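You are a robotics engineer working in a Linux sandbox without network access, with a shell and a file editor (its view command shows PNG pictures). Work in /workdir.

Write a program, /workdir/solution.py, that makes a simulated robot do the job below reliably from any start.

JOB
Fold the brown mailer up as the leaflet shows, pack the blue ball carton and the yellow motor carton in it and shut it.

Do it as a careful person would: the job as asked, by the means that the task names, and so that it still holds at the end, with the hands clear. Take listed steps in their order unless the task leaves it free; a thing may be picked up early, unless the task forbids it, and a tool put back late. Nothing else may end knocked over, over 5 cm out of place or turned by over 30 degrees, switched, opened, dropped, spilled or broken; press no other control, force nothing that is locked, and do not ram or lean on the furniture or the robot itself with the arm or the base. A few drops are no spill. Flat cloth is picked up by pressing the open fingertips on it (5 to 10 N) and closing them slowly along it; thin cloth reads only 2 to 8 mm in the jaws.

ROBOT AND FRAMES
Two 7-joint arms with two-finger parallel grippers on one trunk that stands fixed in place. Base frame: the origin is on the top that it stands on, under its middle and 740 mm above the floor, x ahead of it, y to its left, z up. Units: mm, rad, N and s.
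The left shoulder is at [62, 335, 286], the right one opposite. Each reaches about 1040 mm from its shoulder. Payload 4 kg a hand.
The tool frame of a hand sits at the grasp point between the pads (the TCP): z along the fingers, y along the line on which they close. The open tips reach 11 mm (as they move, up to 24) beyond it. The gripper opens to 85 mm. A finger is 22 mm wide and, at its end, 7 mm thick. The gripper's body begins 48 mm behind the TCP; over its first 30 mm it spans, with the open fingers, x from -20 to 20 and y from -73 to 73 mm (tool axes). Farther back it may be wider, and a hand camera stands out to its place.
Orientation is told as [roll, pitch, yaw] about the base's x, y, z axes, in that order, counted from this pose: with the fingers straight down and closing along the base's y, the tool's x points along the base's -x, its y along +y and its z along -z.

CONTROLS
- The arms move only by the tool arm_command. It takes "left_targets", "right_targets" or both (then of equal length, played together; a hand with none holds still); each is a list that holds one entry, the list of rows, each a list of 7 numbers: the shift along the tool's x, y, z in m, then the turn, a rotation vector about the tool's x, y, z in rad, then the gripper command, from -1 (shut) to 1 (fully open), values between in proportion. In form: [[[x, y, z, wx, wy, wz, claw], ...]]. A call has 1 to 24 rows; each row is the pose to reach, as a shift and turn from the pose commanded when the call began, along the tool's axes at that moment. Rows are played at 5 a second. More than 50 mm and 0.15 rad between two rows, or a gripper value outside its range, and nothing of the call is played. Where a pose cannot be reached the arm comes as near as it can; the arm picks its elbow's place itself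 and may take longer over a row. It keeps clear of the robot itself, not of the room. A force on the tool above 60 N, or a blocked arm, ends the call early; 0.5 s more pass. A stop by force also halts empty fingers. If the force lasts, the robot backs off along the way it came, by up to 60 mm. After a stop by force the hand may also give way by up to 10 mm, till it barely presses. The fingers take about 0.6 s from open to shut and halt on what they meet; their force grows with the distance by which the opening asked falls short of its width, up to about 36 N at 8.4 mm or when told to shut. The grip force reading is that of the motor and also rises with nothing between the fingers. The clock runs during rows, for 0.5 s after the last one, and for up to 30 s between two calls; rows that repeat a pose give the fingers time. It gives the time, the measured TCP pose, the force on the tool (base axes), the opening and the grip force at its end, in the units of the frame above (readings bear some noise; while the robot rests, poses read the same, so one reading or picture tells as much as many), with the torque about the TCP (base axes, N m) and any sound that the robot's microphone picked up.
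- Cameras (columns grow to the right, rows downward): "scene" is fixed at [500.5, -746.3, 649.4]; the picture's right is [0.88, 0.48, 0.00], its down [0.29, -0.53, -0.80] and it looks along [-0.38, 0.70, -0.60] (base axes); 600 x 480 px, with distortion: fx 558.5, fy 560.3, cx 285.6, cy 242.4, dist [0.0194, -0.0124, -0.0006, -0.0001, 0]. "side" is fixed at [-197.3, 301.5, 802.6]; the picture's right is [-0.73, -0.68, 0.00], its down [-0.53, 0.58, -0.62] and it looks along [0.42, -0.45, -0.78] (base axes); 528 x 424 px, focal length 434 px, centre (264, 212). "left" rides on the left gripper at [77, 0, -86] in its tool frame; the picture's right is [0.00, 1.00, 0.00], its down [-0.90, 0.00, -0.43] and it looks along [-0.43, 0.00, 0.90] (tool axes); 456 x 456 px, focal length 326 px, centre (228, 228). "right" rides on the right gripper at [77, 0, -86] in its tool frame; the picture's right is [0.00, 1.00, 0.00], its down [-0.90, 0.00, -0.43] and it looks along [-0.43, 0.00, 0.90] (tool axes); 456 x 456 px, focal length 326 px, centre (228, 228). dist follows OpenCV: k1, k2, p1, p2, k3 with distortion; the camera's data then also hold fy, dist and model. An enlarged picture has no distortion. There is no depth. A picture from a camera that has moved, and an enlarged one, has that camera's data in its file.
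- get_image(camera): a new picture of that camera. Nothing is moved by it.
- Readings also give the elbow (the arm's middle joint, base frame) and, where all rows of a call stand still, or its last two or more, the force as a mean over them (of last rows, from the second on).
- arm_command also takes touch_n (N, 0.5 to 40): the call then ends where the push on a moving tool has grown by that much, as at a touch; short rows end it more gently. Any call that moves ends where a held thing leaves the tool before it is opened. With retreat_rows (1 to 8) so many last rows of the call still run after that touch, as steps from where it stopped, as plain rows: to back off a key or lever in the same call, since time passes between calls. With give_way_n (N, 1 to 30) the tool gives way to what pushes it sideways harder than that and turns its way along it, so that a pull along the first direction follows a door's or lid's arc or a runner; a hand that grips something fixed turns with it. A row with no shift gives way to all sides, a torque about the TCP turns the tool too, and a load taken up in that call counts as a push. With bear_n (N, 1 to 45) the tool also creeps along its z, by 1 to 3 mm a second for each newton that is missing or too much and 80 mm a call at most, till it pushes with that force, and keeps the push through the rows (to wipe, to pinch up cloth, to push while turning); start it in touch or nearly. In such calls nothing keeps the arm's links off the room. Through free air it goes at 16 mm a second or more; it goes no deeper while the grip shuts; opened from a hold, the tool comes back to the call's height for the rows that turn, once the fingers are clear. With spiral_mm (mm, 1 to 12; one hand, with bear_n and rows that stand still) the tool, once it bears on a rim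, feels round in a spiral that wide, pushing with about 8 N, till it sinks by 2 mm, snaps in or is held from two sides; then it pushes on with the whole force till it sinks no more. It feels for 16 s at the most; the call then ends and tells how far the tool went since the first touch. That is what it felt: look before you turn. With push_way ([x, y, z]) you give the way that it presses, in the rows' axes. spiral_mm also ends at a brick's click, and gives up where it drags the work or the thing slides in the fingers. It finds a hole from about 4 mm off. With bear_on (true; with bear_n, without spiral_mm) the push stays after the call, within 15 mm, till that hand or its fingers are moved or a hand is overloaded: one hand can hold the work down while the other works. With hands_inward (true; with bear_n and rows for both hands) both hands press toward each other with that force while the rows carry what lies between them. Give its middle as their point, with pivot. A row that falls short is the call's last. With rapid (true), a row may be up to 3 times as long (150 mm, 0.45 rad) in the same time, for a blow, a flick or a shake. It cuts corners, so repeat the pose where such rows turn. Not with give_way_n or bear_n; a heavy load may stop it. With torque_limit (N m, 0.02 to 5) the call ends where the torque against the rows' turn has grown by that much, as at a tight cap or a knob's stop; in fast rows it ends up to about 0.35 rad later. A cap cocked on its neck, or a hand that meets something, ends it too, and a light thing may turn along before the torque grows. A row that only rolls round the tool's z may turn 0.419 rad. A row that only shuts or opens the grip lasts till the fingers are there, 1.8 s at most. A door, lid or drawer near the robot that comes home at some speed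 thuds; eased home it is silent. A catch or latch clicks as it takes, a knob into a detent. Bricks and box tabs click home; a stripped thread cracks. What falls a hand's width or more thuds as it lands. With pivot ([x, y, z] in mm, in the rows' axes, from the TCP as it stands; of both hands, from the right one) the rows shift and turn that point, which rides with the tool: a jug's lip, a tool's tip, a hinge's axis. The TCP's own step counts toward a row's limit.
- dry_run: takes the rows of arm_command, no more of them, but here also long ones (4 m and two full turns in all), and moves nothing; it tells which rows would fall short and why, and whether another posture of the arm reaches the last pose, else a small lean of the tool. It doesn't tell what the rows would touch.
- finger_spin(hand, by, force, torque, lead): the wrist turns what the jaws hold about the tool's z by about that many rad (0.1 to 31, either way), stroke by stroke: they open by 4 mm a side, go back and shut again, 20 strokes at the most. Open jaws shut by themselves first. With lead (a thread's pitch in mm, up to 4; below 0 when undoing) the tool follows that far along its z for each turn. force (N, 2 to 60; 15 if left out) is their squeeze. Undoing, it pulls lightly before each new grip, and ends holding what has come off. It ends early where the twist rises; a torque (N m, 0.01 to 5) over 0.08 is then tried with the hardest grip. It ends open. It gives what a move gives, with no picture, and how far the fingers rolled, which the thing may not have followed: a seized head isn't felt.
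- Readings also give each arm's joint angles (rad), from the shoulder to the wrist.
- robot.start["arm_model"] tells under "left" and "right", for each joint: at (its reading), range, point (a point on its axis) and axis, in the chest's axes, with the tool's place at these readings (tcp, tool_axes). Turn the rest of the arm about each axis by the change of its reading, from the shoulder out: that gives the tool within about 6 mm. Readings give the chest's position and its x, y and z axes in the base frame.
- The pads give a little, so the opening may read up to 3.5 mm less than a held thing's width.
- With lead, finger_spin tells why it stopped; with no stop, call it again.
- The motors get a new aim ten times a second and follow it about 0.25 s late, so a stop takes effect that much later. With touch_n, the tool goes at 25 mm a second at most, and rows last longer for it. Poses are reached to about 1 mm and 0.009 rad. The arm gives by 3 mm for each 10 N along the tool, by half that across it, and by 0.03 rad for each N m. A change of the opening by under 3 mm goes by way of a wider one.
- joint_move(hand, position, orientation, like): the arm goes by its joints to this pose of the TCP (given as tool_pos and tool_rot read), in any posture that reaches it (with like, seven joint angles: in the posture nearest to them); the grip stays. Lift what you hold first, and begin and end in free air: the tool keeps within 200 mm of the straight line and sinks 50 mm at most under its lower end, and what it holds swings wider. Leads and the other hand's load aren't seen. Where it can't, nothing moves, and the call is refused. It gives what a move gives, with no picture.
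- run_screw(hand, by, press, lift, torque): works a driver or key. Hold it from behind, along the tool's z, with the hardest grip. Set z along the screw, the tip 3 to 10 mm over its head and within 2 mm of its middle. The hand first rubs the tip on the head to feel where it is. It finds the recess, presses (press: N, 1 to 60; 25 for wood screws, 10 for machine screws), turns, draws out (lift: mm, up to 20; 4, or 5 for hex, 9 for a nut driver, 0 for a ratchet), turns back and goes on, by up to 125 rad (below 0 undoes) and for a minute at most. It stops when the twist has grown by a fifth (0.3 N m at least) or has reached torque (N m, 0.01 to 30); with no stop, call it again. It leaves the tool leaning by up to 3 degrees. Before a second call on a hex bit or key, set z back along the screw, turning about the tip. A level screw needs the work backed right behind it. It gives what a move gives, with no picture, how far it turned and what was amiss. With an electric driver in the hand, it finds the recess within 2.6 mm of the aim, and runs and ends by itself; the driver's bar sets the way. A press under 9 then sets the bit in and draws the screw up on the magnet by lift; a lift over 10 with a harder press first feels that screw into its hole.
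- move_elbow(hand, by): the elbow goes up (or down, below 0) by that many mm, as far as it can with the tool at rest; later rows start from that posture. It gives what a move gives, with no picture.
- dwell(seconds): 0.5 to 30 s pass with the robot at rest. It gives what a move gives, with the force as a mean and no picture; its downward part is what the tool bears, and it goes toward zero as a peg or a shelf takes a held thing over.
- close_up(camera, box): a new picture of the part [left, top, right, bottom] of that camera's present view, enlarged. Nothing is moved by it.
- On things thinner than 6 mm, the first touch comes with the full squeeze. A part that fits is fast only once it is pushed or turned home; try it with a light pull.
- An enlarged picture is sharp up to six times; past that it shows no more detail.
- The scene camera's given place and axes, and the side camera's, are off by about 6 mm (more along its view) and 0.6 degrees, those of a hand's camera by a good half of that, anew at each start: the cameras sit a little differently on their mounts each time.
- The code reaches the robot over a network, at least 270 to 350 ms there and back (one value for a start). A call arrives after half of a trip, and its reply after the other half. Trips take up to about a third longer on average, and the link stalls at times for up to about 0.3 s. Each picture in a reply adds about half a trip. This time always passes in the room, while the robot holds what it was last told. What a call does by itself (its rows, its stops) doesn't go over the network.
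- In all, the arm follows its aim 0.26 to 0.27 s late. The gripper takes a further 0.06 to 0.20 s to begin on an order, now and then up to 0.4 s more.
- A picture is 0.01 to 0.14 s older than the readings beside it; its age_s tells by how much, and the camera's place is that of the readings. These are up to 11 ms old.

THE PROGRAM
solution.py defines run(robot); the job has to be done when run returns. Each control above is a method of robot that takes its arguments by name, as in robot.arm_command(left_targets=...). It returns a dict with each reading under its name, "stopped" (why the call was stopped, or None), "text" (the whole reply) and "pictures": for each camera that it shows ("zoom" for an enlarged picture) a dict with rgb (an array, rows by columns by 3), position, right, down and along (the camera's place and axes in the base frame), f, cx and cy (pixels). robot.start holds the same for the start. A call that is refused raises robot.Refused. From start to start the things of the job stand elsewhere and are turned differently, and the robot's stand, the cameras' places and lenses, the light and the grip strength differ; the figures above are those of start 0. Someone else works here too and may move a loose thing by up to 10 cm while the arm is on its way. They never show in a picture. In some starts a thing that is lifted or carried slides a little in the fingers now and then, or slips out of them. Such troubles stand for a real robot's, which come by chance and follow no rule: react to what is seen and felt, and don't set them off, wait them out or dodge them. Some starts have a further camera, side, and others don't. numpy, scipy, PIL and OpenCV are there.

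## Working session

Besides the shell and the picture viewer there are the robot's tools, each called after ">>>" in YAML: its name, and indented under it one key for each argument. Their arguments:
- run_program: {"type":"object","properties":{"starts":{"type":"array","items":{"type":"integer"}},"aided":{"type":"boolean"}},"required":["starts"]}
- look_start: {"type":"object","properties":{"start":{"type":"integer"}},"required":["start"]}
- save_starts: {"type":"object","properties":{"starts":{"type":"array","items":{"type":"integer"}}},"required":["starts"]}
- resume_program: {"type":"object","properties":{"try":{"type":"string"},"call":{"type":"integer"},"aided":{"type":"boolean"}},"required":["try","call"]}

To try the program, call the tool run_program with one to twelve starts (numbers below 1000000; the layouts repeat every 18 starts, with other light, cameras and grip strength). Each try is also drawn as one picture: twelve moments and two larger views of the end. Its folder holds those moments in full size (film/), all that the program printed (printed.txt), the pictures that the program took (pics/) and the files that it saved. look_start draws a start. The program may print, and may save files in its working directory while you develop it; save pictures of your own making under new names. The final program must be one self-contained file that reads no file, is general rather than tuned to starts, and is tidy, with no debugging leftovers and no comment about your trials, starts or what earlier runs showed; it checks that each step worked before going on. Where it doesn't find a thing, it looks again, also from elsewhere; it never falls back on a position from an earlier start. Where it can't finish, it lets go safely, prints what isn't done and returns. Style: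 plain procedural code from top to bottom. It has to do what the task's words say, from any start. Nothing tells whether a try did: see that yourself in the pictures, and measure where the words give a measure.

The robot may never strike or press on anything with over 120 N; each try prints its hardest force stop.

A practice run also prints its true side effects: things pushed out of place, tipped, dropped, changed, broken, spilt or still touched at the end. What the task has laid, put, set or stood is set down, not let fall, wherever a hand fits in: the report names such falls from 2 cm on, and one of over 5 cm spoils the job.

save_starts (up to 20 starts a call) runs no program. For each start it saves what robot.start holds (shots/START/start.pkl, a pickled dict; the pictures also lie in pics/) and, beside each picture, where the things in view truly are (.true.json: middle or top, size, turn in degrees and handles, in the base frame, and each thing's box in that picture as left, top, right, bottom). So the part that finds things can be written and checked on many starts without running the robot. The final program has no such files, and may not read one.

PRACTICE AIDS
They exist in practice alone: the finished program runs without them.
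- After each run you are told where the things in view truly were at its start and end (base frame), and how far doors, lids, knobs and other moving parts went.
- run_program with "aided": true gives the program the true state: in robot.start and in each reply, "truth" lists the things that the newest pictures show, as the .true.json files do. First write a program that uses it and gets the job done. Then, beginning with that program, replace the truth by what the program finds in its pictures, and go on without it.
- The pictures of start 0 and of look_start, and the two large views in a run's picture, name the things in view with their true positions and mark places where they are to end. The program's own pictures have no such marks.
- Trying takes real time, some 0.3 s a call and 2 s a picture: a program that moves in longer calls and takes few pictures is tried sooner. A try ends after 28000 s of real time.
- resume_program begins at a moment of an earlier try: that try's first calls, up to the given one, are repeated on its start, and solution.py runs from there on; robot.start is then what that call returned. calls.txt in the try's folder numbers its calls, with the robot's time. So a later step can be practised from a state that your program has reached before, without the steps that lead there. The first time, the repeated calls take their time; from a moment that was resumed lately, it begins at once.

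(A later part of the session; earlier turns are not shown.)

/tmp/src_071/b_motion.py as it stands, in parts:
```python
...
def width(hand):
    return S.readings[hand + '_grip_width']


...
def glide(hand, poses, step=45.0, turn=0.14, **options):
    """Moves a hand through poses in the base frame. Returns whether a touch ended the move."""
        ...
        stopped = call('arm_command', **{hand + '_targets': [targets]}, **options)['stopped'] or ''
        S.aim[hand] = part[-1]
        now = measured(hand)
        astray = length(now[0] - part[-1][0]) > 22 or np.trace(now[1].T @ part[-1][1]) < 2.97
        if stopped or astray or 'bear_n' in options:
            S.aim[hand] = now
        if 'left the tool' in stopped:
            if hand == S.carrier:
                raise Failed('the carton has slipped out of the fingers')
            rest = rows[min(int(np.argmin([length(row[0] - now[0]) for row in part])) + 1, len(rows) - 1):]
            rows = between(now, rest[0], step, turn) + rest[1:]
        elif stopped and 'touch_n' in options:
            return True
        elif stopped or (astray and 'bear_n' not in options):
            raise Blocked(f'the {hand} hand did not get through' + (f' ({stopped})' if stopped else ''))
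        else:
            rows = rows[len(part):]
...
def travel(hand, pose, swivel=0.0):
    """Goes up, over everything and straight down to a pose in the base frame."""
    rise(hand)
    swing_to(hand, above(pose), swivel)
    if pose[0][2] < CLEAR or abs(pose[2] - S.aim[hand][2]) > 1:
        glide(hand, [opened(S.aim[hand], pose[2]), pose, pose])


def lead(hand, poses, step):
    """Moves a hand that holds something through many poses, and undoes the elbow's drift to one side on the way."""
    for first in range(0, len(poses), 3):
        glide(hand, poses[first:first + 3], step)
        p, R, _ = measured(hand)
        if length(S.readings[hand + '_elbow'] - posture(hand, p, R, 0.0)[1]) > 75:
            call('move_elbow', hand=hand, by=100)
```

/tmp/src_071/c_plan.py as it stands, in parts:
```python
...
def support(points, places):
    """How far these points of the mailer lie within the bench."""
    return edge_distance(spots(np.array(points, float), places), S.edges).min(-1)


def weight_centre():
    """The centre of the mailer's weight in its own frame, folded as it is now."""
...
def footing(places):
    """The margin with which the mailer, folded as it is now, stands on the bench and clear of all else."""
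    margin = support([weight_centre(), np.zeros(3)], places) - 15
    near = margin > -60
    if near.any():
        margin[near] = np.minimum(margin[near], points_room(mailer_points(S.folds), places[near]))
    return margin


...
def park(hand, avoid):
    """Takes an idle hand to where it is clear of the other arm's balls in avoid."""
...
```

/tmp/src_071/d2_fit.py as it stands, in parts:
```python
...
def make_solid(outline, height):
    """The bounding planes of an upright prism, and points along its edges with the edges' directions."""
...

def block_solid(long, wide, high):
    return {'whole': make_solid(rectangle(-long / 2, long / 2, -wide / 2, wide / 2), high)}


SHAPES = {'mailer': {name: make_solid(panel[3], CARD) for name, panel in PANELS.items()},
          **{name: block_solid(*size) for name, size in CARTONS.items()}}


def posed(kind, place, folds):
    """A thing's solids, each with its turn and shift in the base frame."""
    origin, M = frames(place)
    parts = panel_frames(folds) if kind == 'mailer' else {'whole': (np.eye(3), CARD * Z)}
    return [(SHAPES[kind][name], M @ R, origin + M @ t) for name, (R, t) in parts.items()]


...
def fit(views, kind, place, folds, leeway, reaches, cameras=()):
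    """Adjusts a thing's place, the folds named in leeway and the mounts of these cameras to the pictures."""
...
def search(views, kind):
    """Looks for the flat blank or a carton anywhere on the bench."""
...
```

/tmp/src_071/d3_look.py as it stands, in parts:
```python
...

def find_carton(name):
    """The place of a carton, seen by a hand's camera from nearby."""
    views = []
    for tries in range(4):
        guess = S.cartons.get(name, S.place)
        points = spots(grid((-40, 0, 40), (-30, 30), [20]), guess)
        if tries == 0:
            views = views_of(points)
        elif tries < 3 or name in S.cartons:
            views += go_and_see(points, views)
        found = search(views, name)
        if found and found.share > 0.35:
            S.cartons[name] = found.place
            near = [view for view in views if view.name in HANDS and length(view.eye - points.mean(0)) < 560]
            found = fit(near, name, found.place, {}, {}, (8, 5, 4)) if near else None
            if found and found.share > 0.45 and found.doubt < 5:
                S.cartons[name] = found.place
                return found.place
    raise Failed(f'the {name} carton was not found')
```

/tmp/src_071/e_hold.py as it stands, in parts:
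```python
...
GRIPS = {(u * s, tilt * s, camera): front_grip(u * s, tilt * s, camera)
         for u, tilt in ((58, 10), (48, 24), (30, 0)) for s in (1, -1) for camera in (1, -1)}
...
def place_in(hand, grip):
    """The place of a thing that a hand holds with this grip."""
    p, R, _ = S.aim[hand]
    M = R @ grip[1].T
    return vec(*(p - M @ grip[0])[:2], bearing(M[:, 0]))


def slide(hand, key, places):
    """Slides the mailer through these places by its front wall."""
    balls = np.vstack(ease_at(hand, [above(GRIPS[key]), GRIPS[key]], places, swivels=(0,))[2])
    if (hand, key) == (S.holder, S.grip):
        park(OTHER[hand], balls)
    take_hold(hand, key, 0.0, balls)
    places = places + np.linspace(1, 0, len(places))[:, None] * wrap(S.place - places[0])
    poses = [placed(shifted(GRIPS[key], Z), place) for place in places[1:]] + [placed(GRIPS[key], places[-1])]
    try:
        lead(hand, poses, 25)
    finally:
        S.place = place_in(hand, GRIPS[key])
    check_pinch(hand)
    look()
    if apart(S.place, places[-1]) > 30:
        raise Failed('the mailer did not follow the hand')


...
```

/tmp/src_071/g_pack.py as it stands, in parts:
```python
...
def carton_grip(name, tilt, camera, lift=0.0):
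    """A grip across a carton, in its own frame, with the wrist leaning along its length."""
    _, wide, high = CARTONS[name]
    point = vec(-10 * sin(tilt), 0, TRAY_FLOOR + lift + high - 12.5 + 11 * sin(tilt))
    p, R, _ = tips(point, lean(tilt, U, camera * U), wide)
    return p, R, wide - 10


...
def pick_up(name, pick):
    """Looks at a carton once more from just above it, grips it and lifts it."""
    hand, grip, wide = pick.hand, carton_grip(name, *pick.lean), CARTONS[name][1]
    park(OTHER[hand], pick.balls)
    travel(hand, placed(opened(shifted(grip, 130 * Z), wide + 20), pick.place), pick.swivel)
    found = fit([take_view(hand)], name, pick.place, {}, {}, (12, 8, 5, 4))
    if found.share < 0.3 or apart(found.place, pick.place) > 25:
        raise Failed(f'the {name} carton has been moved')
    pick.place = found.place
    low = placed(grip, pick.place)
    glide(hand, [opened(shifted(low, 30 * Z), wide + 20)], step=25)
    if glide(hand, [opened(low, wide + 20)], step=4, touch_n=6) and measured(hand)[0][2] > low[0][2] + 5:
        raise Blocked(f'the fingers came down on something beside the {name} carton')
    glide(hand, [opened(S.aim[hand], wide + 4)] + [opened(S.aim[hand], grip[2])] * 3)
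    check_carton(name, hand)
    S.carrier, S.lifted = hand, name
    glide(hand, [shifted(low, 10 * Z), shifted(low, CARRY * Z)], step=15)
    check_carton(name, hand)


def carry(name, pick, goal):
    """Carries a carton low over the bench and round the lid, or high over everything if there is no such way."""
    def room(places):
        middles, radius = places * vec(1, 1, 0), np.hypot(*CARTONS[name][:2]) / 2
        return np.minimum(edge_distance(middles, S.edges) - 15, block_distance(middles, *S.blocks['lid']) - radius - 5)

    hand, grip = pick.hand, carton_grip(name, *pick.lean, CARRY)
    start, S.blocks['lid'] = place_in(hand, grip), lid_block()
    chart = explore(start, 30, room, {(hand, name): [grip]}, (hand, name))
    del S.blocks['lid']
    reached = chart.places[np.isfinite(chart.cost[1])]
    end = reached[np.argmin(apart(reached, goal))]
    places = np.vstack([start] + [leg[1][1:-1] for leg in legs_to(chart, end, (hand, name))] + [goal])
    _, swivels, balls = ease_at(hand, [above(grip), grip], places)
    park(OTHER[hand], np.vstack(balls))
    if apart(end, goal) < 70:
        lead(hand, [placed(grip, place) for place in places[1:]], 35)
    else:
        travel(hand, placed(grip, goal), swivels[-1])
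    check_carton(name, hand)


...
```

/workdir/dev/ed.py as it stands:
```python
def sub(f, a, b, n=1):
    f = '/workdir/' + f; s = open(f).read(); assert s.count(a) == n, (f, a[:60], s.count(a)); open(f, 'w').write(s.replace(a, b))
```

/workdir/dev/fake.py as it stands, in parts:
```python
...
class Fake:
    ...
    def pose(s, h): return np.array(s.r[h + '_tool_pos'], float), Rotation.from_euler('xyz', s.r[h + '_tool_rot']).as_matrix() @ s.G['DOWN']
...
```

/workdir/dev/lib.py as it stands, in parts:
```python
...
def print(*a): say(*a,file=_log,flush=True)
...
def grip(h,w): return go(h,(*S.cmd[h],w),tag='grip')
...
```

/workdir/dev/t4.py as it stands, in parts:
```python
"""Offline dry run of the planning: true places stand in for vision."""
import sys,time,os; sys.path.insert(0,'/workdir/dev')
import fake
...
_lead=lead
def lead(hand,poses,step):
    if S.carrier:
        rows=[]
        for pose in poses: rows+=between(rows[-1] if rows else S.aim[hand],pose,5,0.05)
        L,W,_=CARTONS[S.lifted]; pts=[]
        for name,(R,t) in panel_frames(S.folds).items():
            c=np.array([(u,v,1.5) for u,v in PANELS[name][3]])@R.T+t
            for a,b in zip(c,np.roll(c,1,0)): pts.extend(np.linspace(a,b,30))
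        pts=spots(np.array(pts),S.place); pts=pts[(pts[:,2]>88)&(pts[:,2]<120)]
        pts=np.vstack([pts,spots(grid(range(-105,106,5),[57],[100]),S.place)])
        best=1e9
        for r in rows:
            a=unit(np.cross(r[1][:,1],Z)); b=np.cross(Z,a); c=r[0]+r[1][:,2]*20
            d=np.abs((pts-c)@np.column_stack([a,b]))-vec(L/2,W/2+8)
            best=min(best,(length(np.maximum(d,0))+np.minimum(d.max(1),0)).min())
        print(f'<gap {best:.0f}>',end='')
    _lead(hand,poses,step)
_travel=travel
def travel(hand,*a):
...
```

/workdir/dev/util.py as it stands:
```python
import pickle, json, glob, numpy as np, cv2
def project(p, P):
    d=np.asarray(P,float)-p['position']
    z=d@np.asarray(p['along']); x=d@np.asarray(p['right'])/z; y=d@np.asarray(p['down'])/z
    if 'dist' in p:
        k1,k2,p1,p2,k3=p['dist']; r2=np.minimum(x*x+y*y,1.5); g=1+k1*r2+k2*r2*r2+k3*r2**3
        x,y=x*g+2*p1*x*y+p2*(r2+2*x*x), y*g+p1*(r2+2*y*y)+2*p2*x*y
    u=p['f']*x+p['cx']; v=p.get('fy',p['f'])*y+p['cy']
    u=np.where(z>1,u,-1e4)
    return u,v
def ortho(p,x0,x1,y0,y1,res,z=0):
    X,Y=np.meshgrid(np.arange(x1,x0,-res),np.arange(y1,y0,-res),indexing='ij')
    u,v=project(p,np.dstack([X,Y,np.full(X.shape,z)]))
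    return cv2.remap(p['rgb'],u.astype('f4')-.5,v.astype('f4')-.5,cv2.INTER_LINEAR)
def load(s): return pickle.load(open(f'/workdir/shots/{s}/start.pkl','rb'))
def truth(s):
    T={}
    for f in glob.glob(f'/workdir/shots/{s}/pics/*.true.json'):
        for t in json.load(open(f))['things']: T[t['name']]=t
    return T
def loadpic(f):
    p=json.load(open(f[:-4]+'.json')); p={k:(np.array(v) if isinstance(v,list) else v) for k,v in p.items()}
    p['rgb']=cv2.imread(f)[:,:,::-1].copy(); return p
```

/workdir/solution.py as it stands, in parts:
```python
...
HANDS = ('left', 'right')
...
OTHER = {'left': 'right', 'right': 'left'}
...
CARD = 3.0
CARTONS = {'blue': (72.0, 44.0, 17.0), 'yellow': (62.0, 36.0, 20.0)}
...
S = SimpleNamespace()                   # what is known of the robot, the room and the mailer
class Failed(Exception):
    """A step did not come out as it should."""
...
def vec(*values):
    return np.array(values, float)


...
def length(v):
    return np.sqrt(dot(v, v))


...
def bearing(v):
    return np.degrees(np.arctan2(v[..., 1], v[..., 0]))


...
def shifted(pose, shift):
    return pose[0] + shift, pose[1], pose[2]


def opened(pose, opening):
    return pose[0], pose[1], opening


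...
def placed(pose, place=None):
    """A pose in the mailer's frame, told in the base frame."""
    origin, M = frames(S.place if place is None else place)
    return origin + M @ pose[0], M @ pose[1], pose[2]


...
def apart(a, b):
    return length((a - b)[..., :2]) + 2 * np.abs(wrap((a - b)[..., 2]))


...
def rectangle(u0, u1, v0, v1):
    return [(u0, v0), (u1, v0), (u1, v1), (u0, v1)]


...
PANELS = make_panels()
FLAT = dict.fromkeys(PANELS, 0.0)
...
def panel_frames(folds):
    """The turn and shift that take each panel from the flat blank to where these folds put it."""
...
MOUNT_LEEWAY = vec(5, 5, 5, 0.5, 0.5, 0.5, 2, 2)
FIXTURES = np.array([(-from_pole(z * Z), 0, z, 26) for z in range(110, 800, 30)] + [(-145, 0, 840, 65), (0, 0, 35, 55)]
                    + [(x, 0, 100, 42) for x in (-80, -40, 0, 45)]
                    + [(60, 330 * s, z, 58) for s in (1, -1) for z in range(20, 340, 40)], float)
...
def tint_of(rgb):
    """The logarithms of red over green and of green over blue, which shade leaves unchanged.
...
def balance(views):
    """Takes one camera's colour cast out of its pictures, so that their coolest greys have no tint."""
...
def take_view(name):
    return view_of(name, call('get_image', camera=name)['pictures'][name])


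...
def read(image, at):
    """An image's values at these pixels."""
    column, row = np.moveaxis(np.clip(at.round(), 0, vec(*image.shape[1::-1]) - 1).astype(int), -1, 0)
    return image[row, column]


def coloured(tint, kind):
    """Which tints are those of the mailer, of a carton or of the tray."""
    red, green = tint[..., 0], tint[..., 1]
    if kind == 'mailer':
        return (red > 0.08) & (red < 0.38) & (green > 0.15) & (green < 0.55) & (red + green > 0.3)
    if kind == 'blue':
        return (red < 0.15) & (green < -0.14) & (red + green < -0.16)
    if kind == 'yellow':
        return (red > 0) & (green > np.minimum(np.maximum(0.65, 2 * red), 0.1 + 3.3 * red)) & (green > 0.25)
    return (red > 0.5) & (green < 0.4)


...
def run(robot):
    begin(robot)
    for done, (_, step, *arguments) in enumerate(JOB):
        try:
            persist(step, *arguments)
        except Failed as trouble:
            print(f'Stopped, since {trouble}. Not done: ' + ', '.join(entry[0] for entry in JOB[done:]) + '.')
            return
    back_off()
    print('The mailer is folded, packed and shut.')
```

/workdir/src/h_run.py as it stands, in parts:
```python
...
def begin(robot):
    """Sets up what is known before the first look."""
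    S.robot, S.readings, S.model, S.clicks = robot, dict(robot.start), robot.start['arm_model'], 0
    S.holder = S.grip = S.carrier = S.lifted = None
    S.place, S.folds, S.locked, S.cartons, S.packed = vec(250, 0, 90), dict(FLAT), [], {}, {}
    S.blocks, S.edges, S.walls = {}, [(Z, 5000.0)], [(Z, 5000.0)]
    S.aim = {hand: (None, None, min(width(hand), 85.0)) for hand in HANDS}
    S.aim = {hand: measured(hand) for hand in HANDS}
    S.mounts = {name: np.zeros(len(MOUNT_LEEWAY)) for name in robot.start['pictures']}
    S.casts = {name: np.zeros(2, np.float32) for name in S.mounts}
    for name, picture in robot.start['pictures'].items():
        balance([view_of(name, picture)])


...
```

```bash
cd /workdir; python3 - <<'E'
import sys; sys.path.insert(0,'/workdir/dev')
from ed import sub
# cartons on their side
sub('src/d2_fit.py','''def block_solid(long, wide, high):
    return {'whole': make_solid(rectangle(-long / 2, long / 2, -wide / 2, wide / 2), high)}


SHAPES = {'mailer': {name: make_solid(panel[3], CARD) for name, panel in PANELS.items()},
          **{name: block_solid(*size) for name, size in CARTONS.items()}}
''','''SOLIDS = {name: make_solid(panel[3], CARD) for name, panel in PANELS.items()}
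''')
sub('src/d2_fit.py','''    parts = panel_frames(folds) if kind == 'mailer' else {'whole': (np.eye(3), CARD * Z)}
    return [(SHAPES[kind][name], M @ R, origin + M @ t) for name, (R, t) in parts.items()]
''','''    if kind == 'mailer':
        return [(SOLIDS[name], M @ R, origin + M @ t) for name, (R, t) in panel_frames(folds).items()]
    long, wide, high = S.sizes[kind]
    return [(make_solid(rectangle(-long / 2, long / 2, -wide / 2, wide / 2), high), M, origin + CARD * Z)]
''')
sub('src/d3_look.py','''def find_carton(name):
''','''def fit_carton(views, name, place):
    """Fits a carton as it lay before, or rolled over by a quarter turn if that suits the pictures much better."""
    found, (long, wide, high) = fit(views, name, place, {}, {}, (12, 8, 5, 4)), S.sizes[name]
    S.sizes[name] = long, high, wide
    rolled = fit(views, name, place, {}, {}, (12, 8, 5, 4))
    if rolled.share > max(found.share + (0.15 if wide > high else 0.03), 0.6):
        return rolled
    S.sizes[name] = long, wide, high
    return found


def find_carton(name):
''')
sub('src/d3_look.py',"found = fit(near, name, found.place, {}, {}, (8, 5, 4)) if near else None","found = fit_carton(near, name, found.place) if near else None")
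sub('src/d3_look.py',"if found and found.share > 0.35:","if found and found.share > 0.3:")
s=open('src/g_pack.py').read().replace('CARTONS[name]','S.sizes[name]'); open('src/g_pack.py','w').write(s)
sub('src/g_pack.py','''    hand, grip, wide = pick.hand, carton_grip(name, *pick.lean), S.sizes[name][1]
    park(OTHER[hand], pick.balls)
    travel(hand, placed(opened(shifted(grip, 130 * Z), wide + 20), pick.place), pick.swivel)
    found = fit([take_view(hand)], name, pick.place, {}, {}, (12, 8, 5, 4))
''','''    hand, over = pick.hand, opened(carton_grip(name, *pick.lean, 130), CARTONS[name][1] + 20)
    park(OTHER[hand], pick.balls)
    travel(hand, placed(over, pick.place), pick.swivel)
    found = fit_carton([take_view(hand)], name, pick.place)
''')
sub('src/g_pack.py',"    pick.place = found.place\n","    pick.place, grip, wide = found.place, carton_grip(name, *pick.lean), S.sizes[name][1]\n")
sub('src/h_run.py',"    S.blocks, S.edges, S.walls = {},","    S.sizes, S.blocks, S.edges, S.walls = dict(CARTONS), {},")
# slips and the edge
sub('src/b_motion.py','''        glide(hand, poses[first:first + 3], step)
''','''        glide(hand, poses[first:first + 3], step)
        if width(hand) < S.aim[hand][2] + 0.8:
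            raise Failed('what the hand held has slipped out of the fingers')
''')
sub('src/b_motion.py',"raise Failed('the carton has slipped out of the fingers')","raise Failed('what the hand held has slipped out of the fingers')")
sub('src/e_hold.py','''    try:
        lead(hand, poses, 25)
    finally:
        S.place = place_in(hand, GRIPS[key])
''','''    S.carrier = hand
    try:
        lead(hand, poses, 25)
    finally:
        S.place, S.carrier = place_in(hand, GRIPS[key]), None
''')
sub('src/c_plan.py','''    """The margin with which the mailer, folded as it is now, stands on the bench and clear of all else."""
    margin = support([weight_centre(), np.zeros(3)], places) - 15
''','''    """The margin with which the mailer, folded as it is now, stands on the bench and clear of all else.

    A fall cannot be undone, so the room to the bench's edge counts for less than other room."""
    margin = support([weight_centre(), np.zeros(3)], places) - 15
    margin = np.minimum(margin, margin / 4 + 6)
''')
E
sed -i "s/^def fit(views,kind,place,\*a).*/def fit(views,kind,place,*a): return SimpleNamespace(share=1,place=place)/" dev/t4.py
python3 - <<'E'
s=open('/workdir/dev/t4.py').read()
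s=s.replace("    _lead(hand,poses,step)\n","    else: print(f'<w {min(support([weight_centre()],place_in2(p))for p in poses):.0f}>',end='')\n    glide(hand,poses,step)\ndef place_in2(pose):\n    grip=GRIPS[S.grip]; M=pose[1]@grip[1].T; return vec(*(pose[0]-M@grip[0])[:2],bearing(M[:,0]))\n").replace("    if S.carrier:\n        rows","    if S.carrier and S.lifted:\n        rows")
open('/workdir/dev/t4.py','w').write(s)
E
sh dev/build.sh dev/aid.py; cp solution.py /tmp/sol_73_aid.py; sh dev/build.sh; cp solution.py /tmp/sol_73.py; cp /tmp/solution_071.py solution.py; awk 'length>120' /tmp/sol_73.py
(SOL=/tmp/sol_73_aid.py timeout 420 python3 dev/t4.py 0 8 11 15 16 2 9 12 6 > /tmp/n_a.txt 2>&1 &) 
cat > /tmp/tc.py <<'E'
import json,glob,pickle,sys
exec(open('/tmp/sol_73.py').read())
from PIL import Image
S.sizes=dict(CARTONS); S.place=vec(280,-373,82); S.folds=dict(FLAT); S.edges=[(Z,5000.)]
S.mounts={n:np.zeros(len(MOUNT_LEEWAY)) for n in ('left','right','scene','side')}
def load(f):
    p=json.load(open(f+'.json')); rgb=np.array(Image.open(f+'.png').convert('RGB')); n=f.split('_')[-1]
    v=SimpleNamespace(name=n,rgb=rgb,tint=tint_of(rgb),eye=vec(*p['position']),R=np.column_stack([p['right'],p['down'],p['along']]),focal=vec(p['f'],p['f']),centre=vec(p['cx'],p['cy']),dist=np.zeros(5),balls=np.vstack([FIXTURES]))
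    S.casts={n:np.zeros(2,np.float32)}; balance([v]); return v
def both(views,name,place):
    out=[]
    for size in (CARTONS[name],tuple(np.array(CARTONS[name])[[0,2,1]])):
        S.sizes[name]=size; r=fit(views,name,place,{},{},(12,8,5,4)); out.append(r)
    S.sizes[name]=CARTONS[name]; return out
for n in '306_left 311_right 338_right 357_right 372_right 375_left 378_left 393_left 396_right 399_left 406_right 419_right 422_left 427_right 449_right'.split():
    v=load('runs/071_start1070/pics/'+n); f=search([v],'yellow')
    if f: print(n,f.place.round(),round(f.share,2),[(r.place.round().tolist(),round(r.share,2),round(r.doubt,1)) for r in both([v],'yellow',f.place)])
res=[]
for f in sorted(glob.glob('runs/0[4-6]*/look*.pkl')):
    d=pickle.load(open(f,'rb'))
    if d['tag']!='carton': continue
    for k in ('mounts','casts','place','folds','edges','cartons'): setattr(S,k,d['S'][k])
    name=d['kind']; t=d['truth'].get({'blue':'blue ball carton','yellow':'yellow motor carton'}[name])
    if not t: continue
    place=vec(*t['centre'][:2],t['yaw']); views=[]
    for v in d['views']:
        v=SimpleNamespace(**v)
        if v.name in HANDS and length(v.eye-place*vec(1,1,0))<560:
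            v.rgb=cv2.imdecode(v.rgb,1); v.tint=tint_of(v.rgb)-S.casts[v.name]; views.append(v)
    if views:
        a,b=both(views,name,place+vec(2,-2,2)); res.append((round(b.share-a.share,2),round(a.share,2),round(b.share,2),f[5:],name,t['tilt']))
    if len(res)>=130: break
print(len(res)); [print(r) for r in sorted(res)[-8:]]
E
timeout 170 python3 /tmp/tc.py; cat /tmp/n_a.txt | grep -v '^  '
```

```text
306_left [ 13. 162.  76.] 0.8 [([13.0, 162.0, 77.0], np.float64(0.8), np.float64(4.1)), ([21.0, 160.0, 76.0], np.float64(0.62), np.float64(4.6))]
311_right [  5. 161.  76.] 0.8 [([5.0, 161.0, 77.0], np.float64(0.8), np.float64(3.4)), ([13.0, 159.0, 77.0], np.float64(0.38), np.float64(4.0))]
338_right [  9. 161.  76.] 0.8 [([9.0, 161.0, 76.0], np.float64(0.8), np.float64(3.7)), ([12.0, 159.0, 66.0], np.float64(0.43), np.float64(6.9))]
357_right [  9. 166.  76.] 0.8 [([9.0, 166.0, 77.0], np.float64(0.8), np.float64(4.7)), ([16.0, 163.0, 77.0], np.float64(0.32), np.float64(4.8))]
372_right [ 35. 159.  72.] 0.4 [([35.0, 159.0, 71.0], np.float64(0.4), np.float64(4.7)), ([39.0, 158.0, 75.0], np.float64(0.76), np.float64(4.5))]
375_left [ 37. 153.  78.] 0.72 [([37.0, 153.0, 81.0], np.float64(0.64), np.float64(4.3)), ([44.0, 155.0, 78.0], np.float64(0.76), np.float64(4.5))]
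378_left [ 47. 153.  91.] 0.4 [([47.0, 152.0, 91.0], np.float64(0.36), np.float64(4.6)), ([46.0, 154.0, 81.0], np.float64(0.76), np.float64(4.2))]
393_left [ 36. 145.  86.] 0.36 [([36.0, 145.0, 86.0], np.float64(0.36), np.float64(4.6)), ([41.0, 156.0, 82.0], np.float64(0.76), np.float64(4.4))]
396_right [ 42. 158.  67.] 0.36 [([41.0, 154.0, 68.0], np.float64(0.24), np.float64(5.6)), ([38.0, 155.0, 77.0], np.float64(0.71), np.float64(3.8))]
399_left [ 38. 157.  82.] 0.69 [([37.0, 157.0, 79.0], np.float64(0.72), np.float64(3.9)), ([44.0, 156.0, 80.0], np.float64(0.76), np.float64(5.2))]
406_right [ 43. 165.  62.] 0.32 [([42.0, 167.0, 65.0], np.float64(0.31), np.float64(5.3)), ([39.0, 157.0, 75.0], np.float64(0.76), np.float64(3.9))]
419_right [ 31. 167.  71.] 0.4 [([32.0, 168.0, 74.0], np.float64(0.36), np.float64(4.7)), ([33.0, 158.0, 78.0], np.float64(0.76), np.float64(4.5))]
422_left [ 31. 153.  80.] 0.8 [([31.0, 153.0, 82.0], np.float64(0.72), np.float64(4.5)), ([38.0, 155.0, 81.0], np.float64(0.76), np.float64(4.7))]
427_right [ 42. 167.  81.] 0.32 [([41.0, 156.0, 82.0], np.float64(0.36), np.float64(4.1)), ([34.0, 157.0, 82.0], np.float64(0.76), np.float64(4.7))]
449_right [ 32. 165.  69.] 0.32 [([26.0, 169.0, 81.0], np.float64(0.4), np.float64(3.9)), ([30.0, 158.0, 79.0], np.float64(0.76), np.float64(3.9))]
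130
(np.float64(-0.08), np.float64(0.72), np.float64(0.64), '044_start75/look021.pkl', 'blue', 0)
(np.float64(-0.06), np.float64(0.64), np.float64(0.58), '046_start1020/look032.pkl', 'blue', 0)
(np.float64(-0.04), np.float64(0.52), np.float64(0.48), '044_start87/look041.pkl', 'yellow', 0)
(np.float64(-0.04), np.float64(0.69), np.float64(0.64), '044_start78/look023.pkl', 'blue', 0)
(np.float64(-0.04), np.float64(0.73), np.float64(0.7), '042_start63/look044.pkl', 'yellow', 0)
(np.float64(0.0), np.float64(0.0), np.float64(0.0), '041_start49/look035.pkl', 'yellow', 0)
(np.float64(0.0), np.float64(0.0), np.float64(0.0), '044_start72/look019.pkl', 'blue', 0)
(np.float64(0.0), np.float64(0.0), np.float64(0.0), '044_start82/look028.pkl', 'yellow', 0)
```

```bash
cd /workdir; ls runs/071_start1069/pics | grep png | tr '\n' ' ' | grep -o "30[0-9]_.*" | cut -c1-900; python3 - <<'E'
from PIL import Image, ImageDraw
import glob
fs=[f for f in sorted(glob.glob('runs/071_start1069/pics/*_scene.png')) if 300<int(f.split('/')[-1][:3])<510]
W,H=320,256
im=Image.new('RGB',(W*5,H*((len(fs)+4)//5)))
for i,f in enumerate(fs):
    a=Image.open(f).convert('RGB'); a.thumbnail((W,H)); ImageDraw.Draw(a).text((4,4),f.split('/')[-1],fill=(255,0,0)); im.paste(a,(i%5*W,i//5*H))
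im.save('/tmp/s.png')
E
```

```text
304_scene.png 305_side.png 306_left.png 307_right.png 311_scene.png 312_side.png 314_left.png 317_left.png 357_scene.png 358_side.png 359_left.png 360_scene.png 361_side.png 362_left.png 364_scene.png 365_side.png 366_left.png 367_right.png 372_scene.png 373_side.png 374_left.png 375_right.png 381_left.png 402_scene.png 403_side.png 404_left.png 406_right.png 407_scene.png 408_side.png 409_left.png 410_right.png 412_scene.png 413_side.png 414_left.png 415_right.png 420_scene.png 421_side.png 422_left.png 423_right.png 429_left.png 455_scene.png 456_side.png 457_left.png 458_scene.png 459_side.png 460_left.png 462_scene.png 463_side.png 464_left.png 465_right.png 470_scene.png 471_side.png 472_left.png 473_right.png 479_left.png 496_scene.png 497_side.png 498_left.png 503_scene.png 504_side.png 505_left.png 506_scene.png 507_side.png 508_left.png 511_left.png 514_left.png 528_scene.png 52
```

View /tmp/s.png

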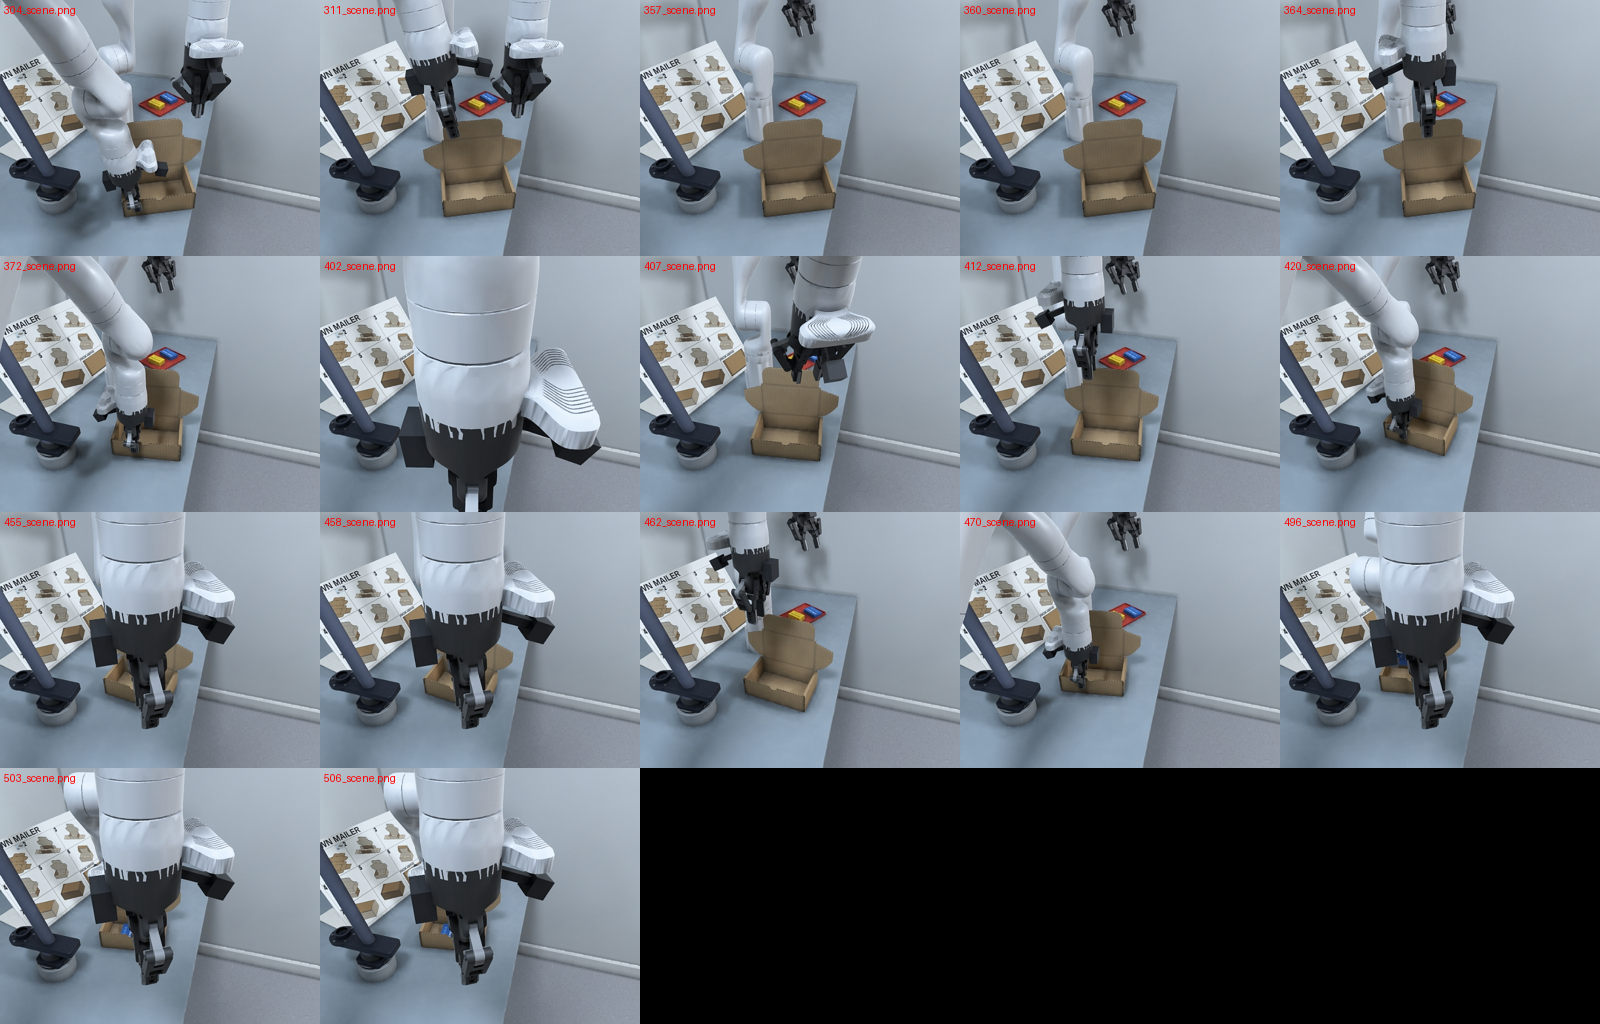

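```bash
cd /workdir; python3 - <<'E'
import sys; sys.path.insert(0,'/workdir/dev')
from ed import sub
sub('src/g_pack.py','''round the lid, or high over everything if there is no such way."""''','''round the lid, or high over everything if no such way is open."""''')
sub('src/g_pack.py',"    if apart(end, goal) < 70:","    if apart(end, goal) < 70 and len(S.shunned) < 2:")
E
sh dev/build.sh dev/aid.py; cp solution.py /tmp/sol_73_aid.py; sh dev/build.sh; cp solution.py /tmp/sol_73.py; cp /tmp/solution_071.py solution.py; awk 'length>120' /tmp/sol_73.py
SOL=/tmp/sol_73_aid.py timeout 215 python3 -u dev/t4.py 7 17 14 13 3 > /tmp/n_b.txt 2>&1; cat /tmp/n_a.txt /tmp/n_b.txt | grep -v '^  ' | sed 's/The mailer is folded, packed and shut./OK/'
```

```text
7 survey(e90) [45]raise_f(e94) <w 43>[38 @291,-69,-159]raise_b(e64) <w 85>[45 @261,-69,156]fold_ea(e94) <w 106>[40 @261,21,51]fold_ea(e94) <w 107>[38 @231,171,21]roll_si(e124) <w 113><w 81>[42 @291,261,96]roll_si(e64) <w 112>[45 @261,261,96]<gap 13>pack(e94) [45]<gap 19>pack(e94) <w 112>[42 @261,261,81]fold_wi(e94) <w 111>[45 @231,171,126]fold_wi(e124) <w 126>[40 @231,171,6]shut_li(e124) OK
17 survey(e113) [45]raise_f(e117) <w 116>[35 @263,-171,-32]raise_b(e147) <w 133>[41 @263,-171,-47]fold_ea(e147) <w 134><w 69>[40 @323,-381,-92]fold_ea(e87) <w 69>[34 @323,-351,-62]roll_si(e87) [42]roll_si(e87) <w 74>[45 @323,-381,-2]<gap 13>pack(e87) <w 91>[35 @293,-201,88]<gap 19>pack(e117) <w 134>[45 @293,-201,103]fold_wi(e117) <w 133>[37 @293,-231,73]fold_wi(e117) <w 117>[37 @293,-171,178]shut_li(e117) OK
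14 survey(e147) [41]raise_f(e151) <w 128><w 55>[36 @334,-323,156]raise_b(e31) <w 73>[41 @274,-293,126]fold_ea(e91) <w 83><w 79>[36 @274,-113,-39]fold_ea(e91) <w 44>[37 @304,-143,-69]roll_si(e61) <w 74>[35 @214,-173,-174]roll_si(e151) [45]<gap 13>pack(e151) [45]<gap 19>pack(e151) <w 140>[41 @214,-143,-144]fold_wi(e151) <w 104>[36 @244,-203,-39]fold_wi(e121) <w 105>[35 @244,-173,-174]shut_li(e121) OK
13 survey(e112) [35 @227,-169,42]raise_f(e74) <w 46>[37 @284,-76,-168]raise_b(e95) <w 99>[41 @254,-76,162]fold_ea(e116) <w 98><w 89>[41 @224,-136,-33]fold_ea(e95) [23]roll_si(e95) <w 92><w 76>[36 @194,-166,-168]roll_si(e95) [35]<gap 13>pack(e95) [35]<gap 19>pack(e95) <w 106>[41 @164,-106,-153]fold_wi(e159) <w 93>[35 @284,-76,-48]fold_wi(e95) <w 115>[29 @194,-76,-63]shut_li(e159) OK
3 survey(e129) [45]raise_f(e133) <w 131><w 42>[35 @322,-177,-179]raise_b(e43) <w 77>[41 @262,-177,151]fold_ea(e103) <w 94><w 85>[44 @262,-117,-44]fold_ea(e103) <w 88>[34 @262,-87,-59]roll_si(e103) <w 111>[41 @232,-177,166]roll_si(e133) [45]<gap 13>pack(e133) [45]<gap 19>pack(e133) <w 137>[35 @232,-117,166]fold_wi(e133) <w 118>[36 @262,-117,61]fold_wi(e103) <w 126>[45 @232,-177,-179]shut_li(e133) OK
```

```bash
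cd /workdir; for i in $(seq 1 40); do pgrep -f "dev/t4.py" >/dev/null || break; sleep 4; done; cat /tmp/n_a.txt | grep -v '^  ' | sed 's/The mailer is folded, packed and shut./OK/'; diff /tmp/solution_071.py /tmp/sol_73.py
```

```text
0 survey(e138) [45]raise_f(e141) <w 92>[35 @315,-401,138]raise_b(e53) <w 91>[37 @285,-371,108]fold_ea(e83) <w 100><w 68>[45 @315,-341,63]fold_ea(e52) <w 100><w 101>[35 @285,-401,93]roll_si(e83) [32]roll_si(e83) [41]<gap 13>pack(e83) [41]<gap 19>pack(e83) <w 100>[41 @285,-311,93]fold_wi(e82) <w 98>[39 @255,-221,48]fold_wi(e112) <w 141>[40 @225,-191,-177]shut_li(e141) OK
8 survey(e113) [45]raise_f(e117) <w 92><w 62>[38 @286,-47,-155]raise_b(e87) <w 83>[41 @256,-107,160]fold_ea(e117) <w 67>[37 @316,-17,40]fold_ea(e56) <w 71><w 70>[41 @286,-107,-65]roll_si(e87) <w 93>[36 @196,-167,-170]roll_si(e177) [27]<gap 15>pack(e177) <w 178>[41 @196,-167,175]<gap 21>pack(e177) <w 183>[44 @196,-137,145]fold_wi(e177) <w 130>[37 @256,-107,55]fold_wi(e117) <w 139>[37 @226,-167,175]shut_li(e147) OK
11 survey(e165) [29 @-61,-185,-93]raise_f(e70) <w 87><w 102><w 161><w 46>[6 @303,385,42]raise_b(e90) <w 106>[38 @213,265,42]fold_ea(e210) <w 221><w 79>[30 @-57,265,-48]fold_ea(e66) <w 84><w 107>[33 @273,355,42]roll_si(e120) <w 146><w 324>[36 @273,-365,132]roll_si(e401) [30]<gap 15>pack(e401) <w 398>[38 @303,-365,117]<gap 21>pack(e382) <w 383>[42 @273,-335,72]fold_wi(e401) <w 183>[31 @63,-185,27]fold_wi(e190) <w 186>[40 @213,-185,177]shut_li(e340) OK
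15 survey(e165) [28 @-51,-184,-92]raise_f(e70) <w 109><w 133><w 294>[35 @313,122,-11]raise_b(e352) <w 334>[45 @283,122,64]fold_ea(e352) <w 266>[36 @163,152,-161]fold_ea(e277) <w 145>[36 @313,332,-101]roll_si(e142) [27]roll_si(e142) <w 132>[38 @343,332,-56]<gap 13>pack(e142) [45]<gap 19>pack(e142) <w 132>[41 @253,302,-56]fold_wi(e172) <w 166>[33 @283,302,-116]fold_wi(e172) <w 155>[35 @313,332,169]shut_li(e142) OK
16 survey(e141) [42]raise_f(e145) <w 98>[39 @299,-92,-163]raise_b(e116) <w 115>[41 @299,-92,152]fold_ea(e116) <w 97><w 70>[45 @329,-92,-58]fold_ea(e86) <w 68>[36 @329,-92,-73]roll_si(e86) <w 91>[37 @299,28,-148]roll_si(e116) [45]<gap 13>pack(e116) [41]<gap 19>pack(e116) <w 103>[42 @299,28,-133]fold_wi(e116) <w 99>[41 @299,28,-43]fold_wi(e116) <w 70>[33 @329,-62,-88]shut_li(e86) OK
2 survey(e124) [45]raise_f(e128) <w 83>[34 @245,111,-50]raise_b(e128) <w 117>[38 @245,111,25]fold_ea(e128) <w 114><w 110>[36 @215,111,-155]fold_ea(e158) <w 51>[41 @305,111,-110]roll_si(e68) <w 81>[36 @245,141,10]roll_si(e128) [45]<gap 13>pack(e128) [45]<gap 19>pack(e128) <w 105>[39 @275,141,25]fold_wi(e98) <w 109>[36 @275,141,130]fold_wi(e98) <w 130>[37 @245,171,10]shut_li(e128) OK
9 survey(e169) [19]raise_f(e172) <w 88><w 28>[29 @266,71,-24]raise_b(e51) <w 71>[45 @236,71,21]fold_ea(e81) <w 93>[37 @236,-49,126]fold_ea(e80) <w 87>[39 @206,-169,-174]roll_si(e109) <w 120><w 96>[45 @236,-349,96]roll_si(e78) <w 117>[42 @206,-289,126]<gap 13>pack(e108) [45]<gap 19>pack(e108) <w 123>[45 @206,-169,126]fold_wi(e109) <w 122>[45 @206,-169,51]fold_wi(e109) <w 146>[28 @116,-109,126]shut_li(e200) OK
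12 survey(e137) [41]raise_f(e141) <w 45>[39 @309,-533,-6]raise_b(e51) <w 76>[40 @249,-413,84]fold_ea(e111) <w 104><w 100>[30 @249,-53,-36]fold_ea(e111) <w 97>[40 @219,-173,174]roll_si(e141) <w 155><w 128>[37 @249,-323,84]roll_si(e111) [45]<gap 13>pack(e111) [24]<gap 19>pack(e111) <w 99>[37 @279,-323,84]fold_wi(e81) <w 96>[37 @249,-233,39]fold_wi(e111) <w 117>[37 @219,-473,-6]shut_li(e141) OK
6 survey(e103) [36 @237,-169,37]raise_f(e89) <w 56>[34 @265,-106,-158]raise_b(e110) <w 96>[41 @265,-106,157]fold_ea(e110) <w 94><w 92>[40 @265,-106,-38]fold_ea(e110) <w 107>[34 @265,-106,-53]roll_si(e110) <w 91>[38 @205,-166,-173]roll_si(e111) [45]<gap 13>pack(e111) [45]<gap 19>pack(e111) <w 93>[41 @205,-166,-143]fold_wi(e111) <w 94>[36 @205,-166,-23]fold_wi(e111) <w 134>[35 @235,-76,-68]shut_li(e152) OK
274c274
<                 raise Failed('the carton has slipped out of the fingers')
---
>                 raise Failed('what the hand held has slipped out of the fingers')
341a342,343
>         if width(hand) < S.aim[hand][2] + 0.8:
>             raise Failed('what the hand held has slipped out of the fingers')
583c585,587
<     """The margin with which the mailer, folded as it is now, stands on the bench and clear of all else."""
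---
>     """The margin with which the mailer, folded as it is now, stands on the bench and clear of all else.
> 
>     A fall cannot be undone, so the room to the bench's edge counts for less than other room."""
584a589
>     margin = np.minimum(margin, margin / 4 + 6)
925,930c930
< def block_solid(long, wide, high):
<     return {'whole': make_solid(rectangle(-long / 2, long / 2, -wide / 2, wide / 2), high)}
< 
< 
< SHAPES = {'mailer': {name: make_solid(panel[3], CARD) for name, panel in PANELS.items()},
<           **{name: block_solid(*size) for name, size in CARTONS.items()}}
---
> SOLIDS = {name: make_solid(panel[3], CARD) for name, panel in PANELS.items()}
936,937c936,939
<     parts = panel_frames(folds) if kind == 'mailer' else {'whole': (np.eye(3), CARD * Z)}
<     return [(SHAPES[kind][name], M @ R, origin + M @ t) for name, (R, t) in parts.items()]
---
>     if kind == 'mailer':
>         return [(SOLIDS[name], M @ R, origin + M @ t) for name, (R, t) in panel_frames(folds).items()]
>     long, wide, high = S.sizes[kind]
>     return [(make_solid(rectangle(-long / 2, long / 2, -wide / 2, wide / 2), high), M, origin + CARD * Z)]
1283a1286,1296
> def fit_carton(views, name, place):
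>     """Fits a carton as it lay before, or rolled over by a quarter turn if that suits the pictures much better."""
>     found, (long, wide, high) = fit(views, name, place, {}, {}, (12, 8, 5, 4)), S.sizes[name]
>     S.sizes[name] = long, high, wide
>     rolled = fit(views, name, place, {}, {}, (12, 8, 5, 4))
>     if rolled.share > max(found.share + (0.15 if wide > high else 0.03), 0.6):
>         return rolled
>     S.sizes[name] = long, wide, high
>     return found
> 
> 
1295c1308
<         if found and found.share > 0.35:
---
>         if found and found.share > 0.3:
1298c1311
<             found = fit(near, name, found.place, {}, {}, (8, 5, 4)) if near else None
---
>             found = fit_carton(near, name, found.place) if near else None
1419a1433
>     S.carrier = hand
1423c1437
<         S.place = place_in(hand, GRIPS[key])
---
>         S.place, S.carrier = place_in(hand, GRIPS[key]), None
1907c1921
<     _, wide, high = CARTONS[name]
---
>     _, wide, high = S.sizes[name]
1951c1965
<     if abs(width(hand) - CARTONS[name][1] + 1.5) > 5:
---
>     if abs(width(hand) - S.sizes[name][1] + 1.5) > 5:
1957c1971
<     hand, grip, wide = pick.hand, carton_grip(name, *pick.lean), CARTONS[name][1]
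---
>     hand, over = pick.hand, opened(carton_grip(name, *pick.lean, 130), CARTONS[name][1] + 20)
1959,1960c1973,1974
<     travel(hand, placed(opened(shifted(grip, 130 * Z), wide + 20), pick.place), pick.swivel)
<     found = fit([take_view(hand)], name, pick.place, {}, {}, (12, 8, 5, 4))
---
>     travel(hand, placed(over, pick.place), pick.swivel)
>     found = fit_carton([take_view(hand)], name, pick.place)
1963c1977
<     pick.place = found.place
---
>     pick.place, grip, wide = found.place, carton_grip(name, *pick.lean), S.sizes[name][1]
1976c1990
<     """Carries a carton low over the bench and round the lid, or high over everything if there is no such way."""
---
>     """Carries a carton low over the bench and round the lid, or high over everything if no such way is open."""
1978c1992
<         middles, radius = places * vec(1, 1, 0), np.hypot(*CARTONS[name][:2]) / 2
---
>         middles, radius = places * vec(1, 1, 0), np.hypot(*S.sizes[name][:2]) / 2
1990c2004
<     if apart(end, goal) < 70:
---
>     if apart(end, goal) < 70 and len(S.shunned) < 2:
2004c2018
<     rest = opened(S.aim[hand], CARTONS[name][1] + 7)
---
>     rest = opened(S.aim[hand], S.sizes[name][1] + 7)
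2018c2032
<         if S.carrier and width(pick.hand) > CARTONS[name][1] - 7:
---
>         if S.carrier and width(pick.hand) > S.sizes[name][1] - 7:
2090c2104
<     S.blocks, S.edges, S.walls = {}, [(Z, 5000.0)], [(Z, 5000.0)]
---
>     S.sizes, S.blocks, S.edges, S.walls = dict(CARTONS), {}, [(Z, 5000.0)], [(Z, 5000.0)]
```

```bash
cd /workdir; cp /tmp/sol_73.py solution.py; md5sum solution.py; (NJ=3 SOL=/tmp/sol_new_aid.py timeout 70 python3 -u dev/t4.py 11 > /tmp/n_a.txt 2>&1 & NJ=3 SOL=/tmp/sol_new_aid.py timeout 70 python3 -u dev/t4.py 9 12 > /tmp/n_b.txt 2>&1; wait); cat /tmp/n_a.txt /tmp/n_b.txt
```

```text
055aaf6904b59b27148aede8544070fc  solution.py
11 survey(e165) [29 @-61,-185,-93]raise_f(e70) <w 57><w 72><w 161><w 46>[6 @303,385,42]raise_b(e90) The mailer is folded, packed and shut.
    344 43
9 survey(e169) [19]raise_f(e172) <w 42><w 28>[29 @266,71,-24]raise_b(e51) The mailer is folded, packed and shut.
    247 12
12 survey(e137) [41]raise_f(e141) <w 45>[39 @309,-533,-6]raise_b(e51) The mailer is folded, packed and shut.
    229 15
```

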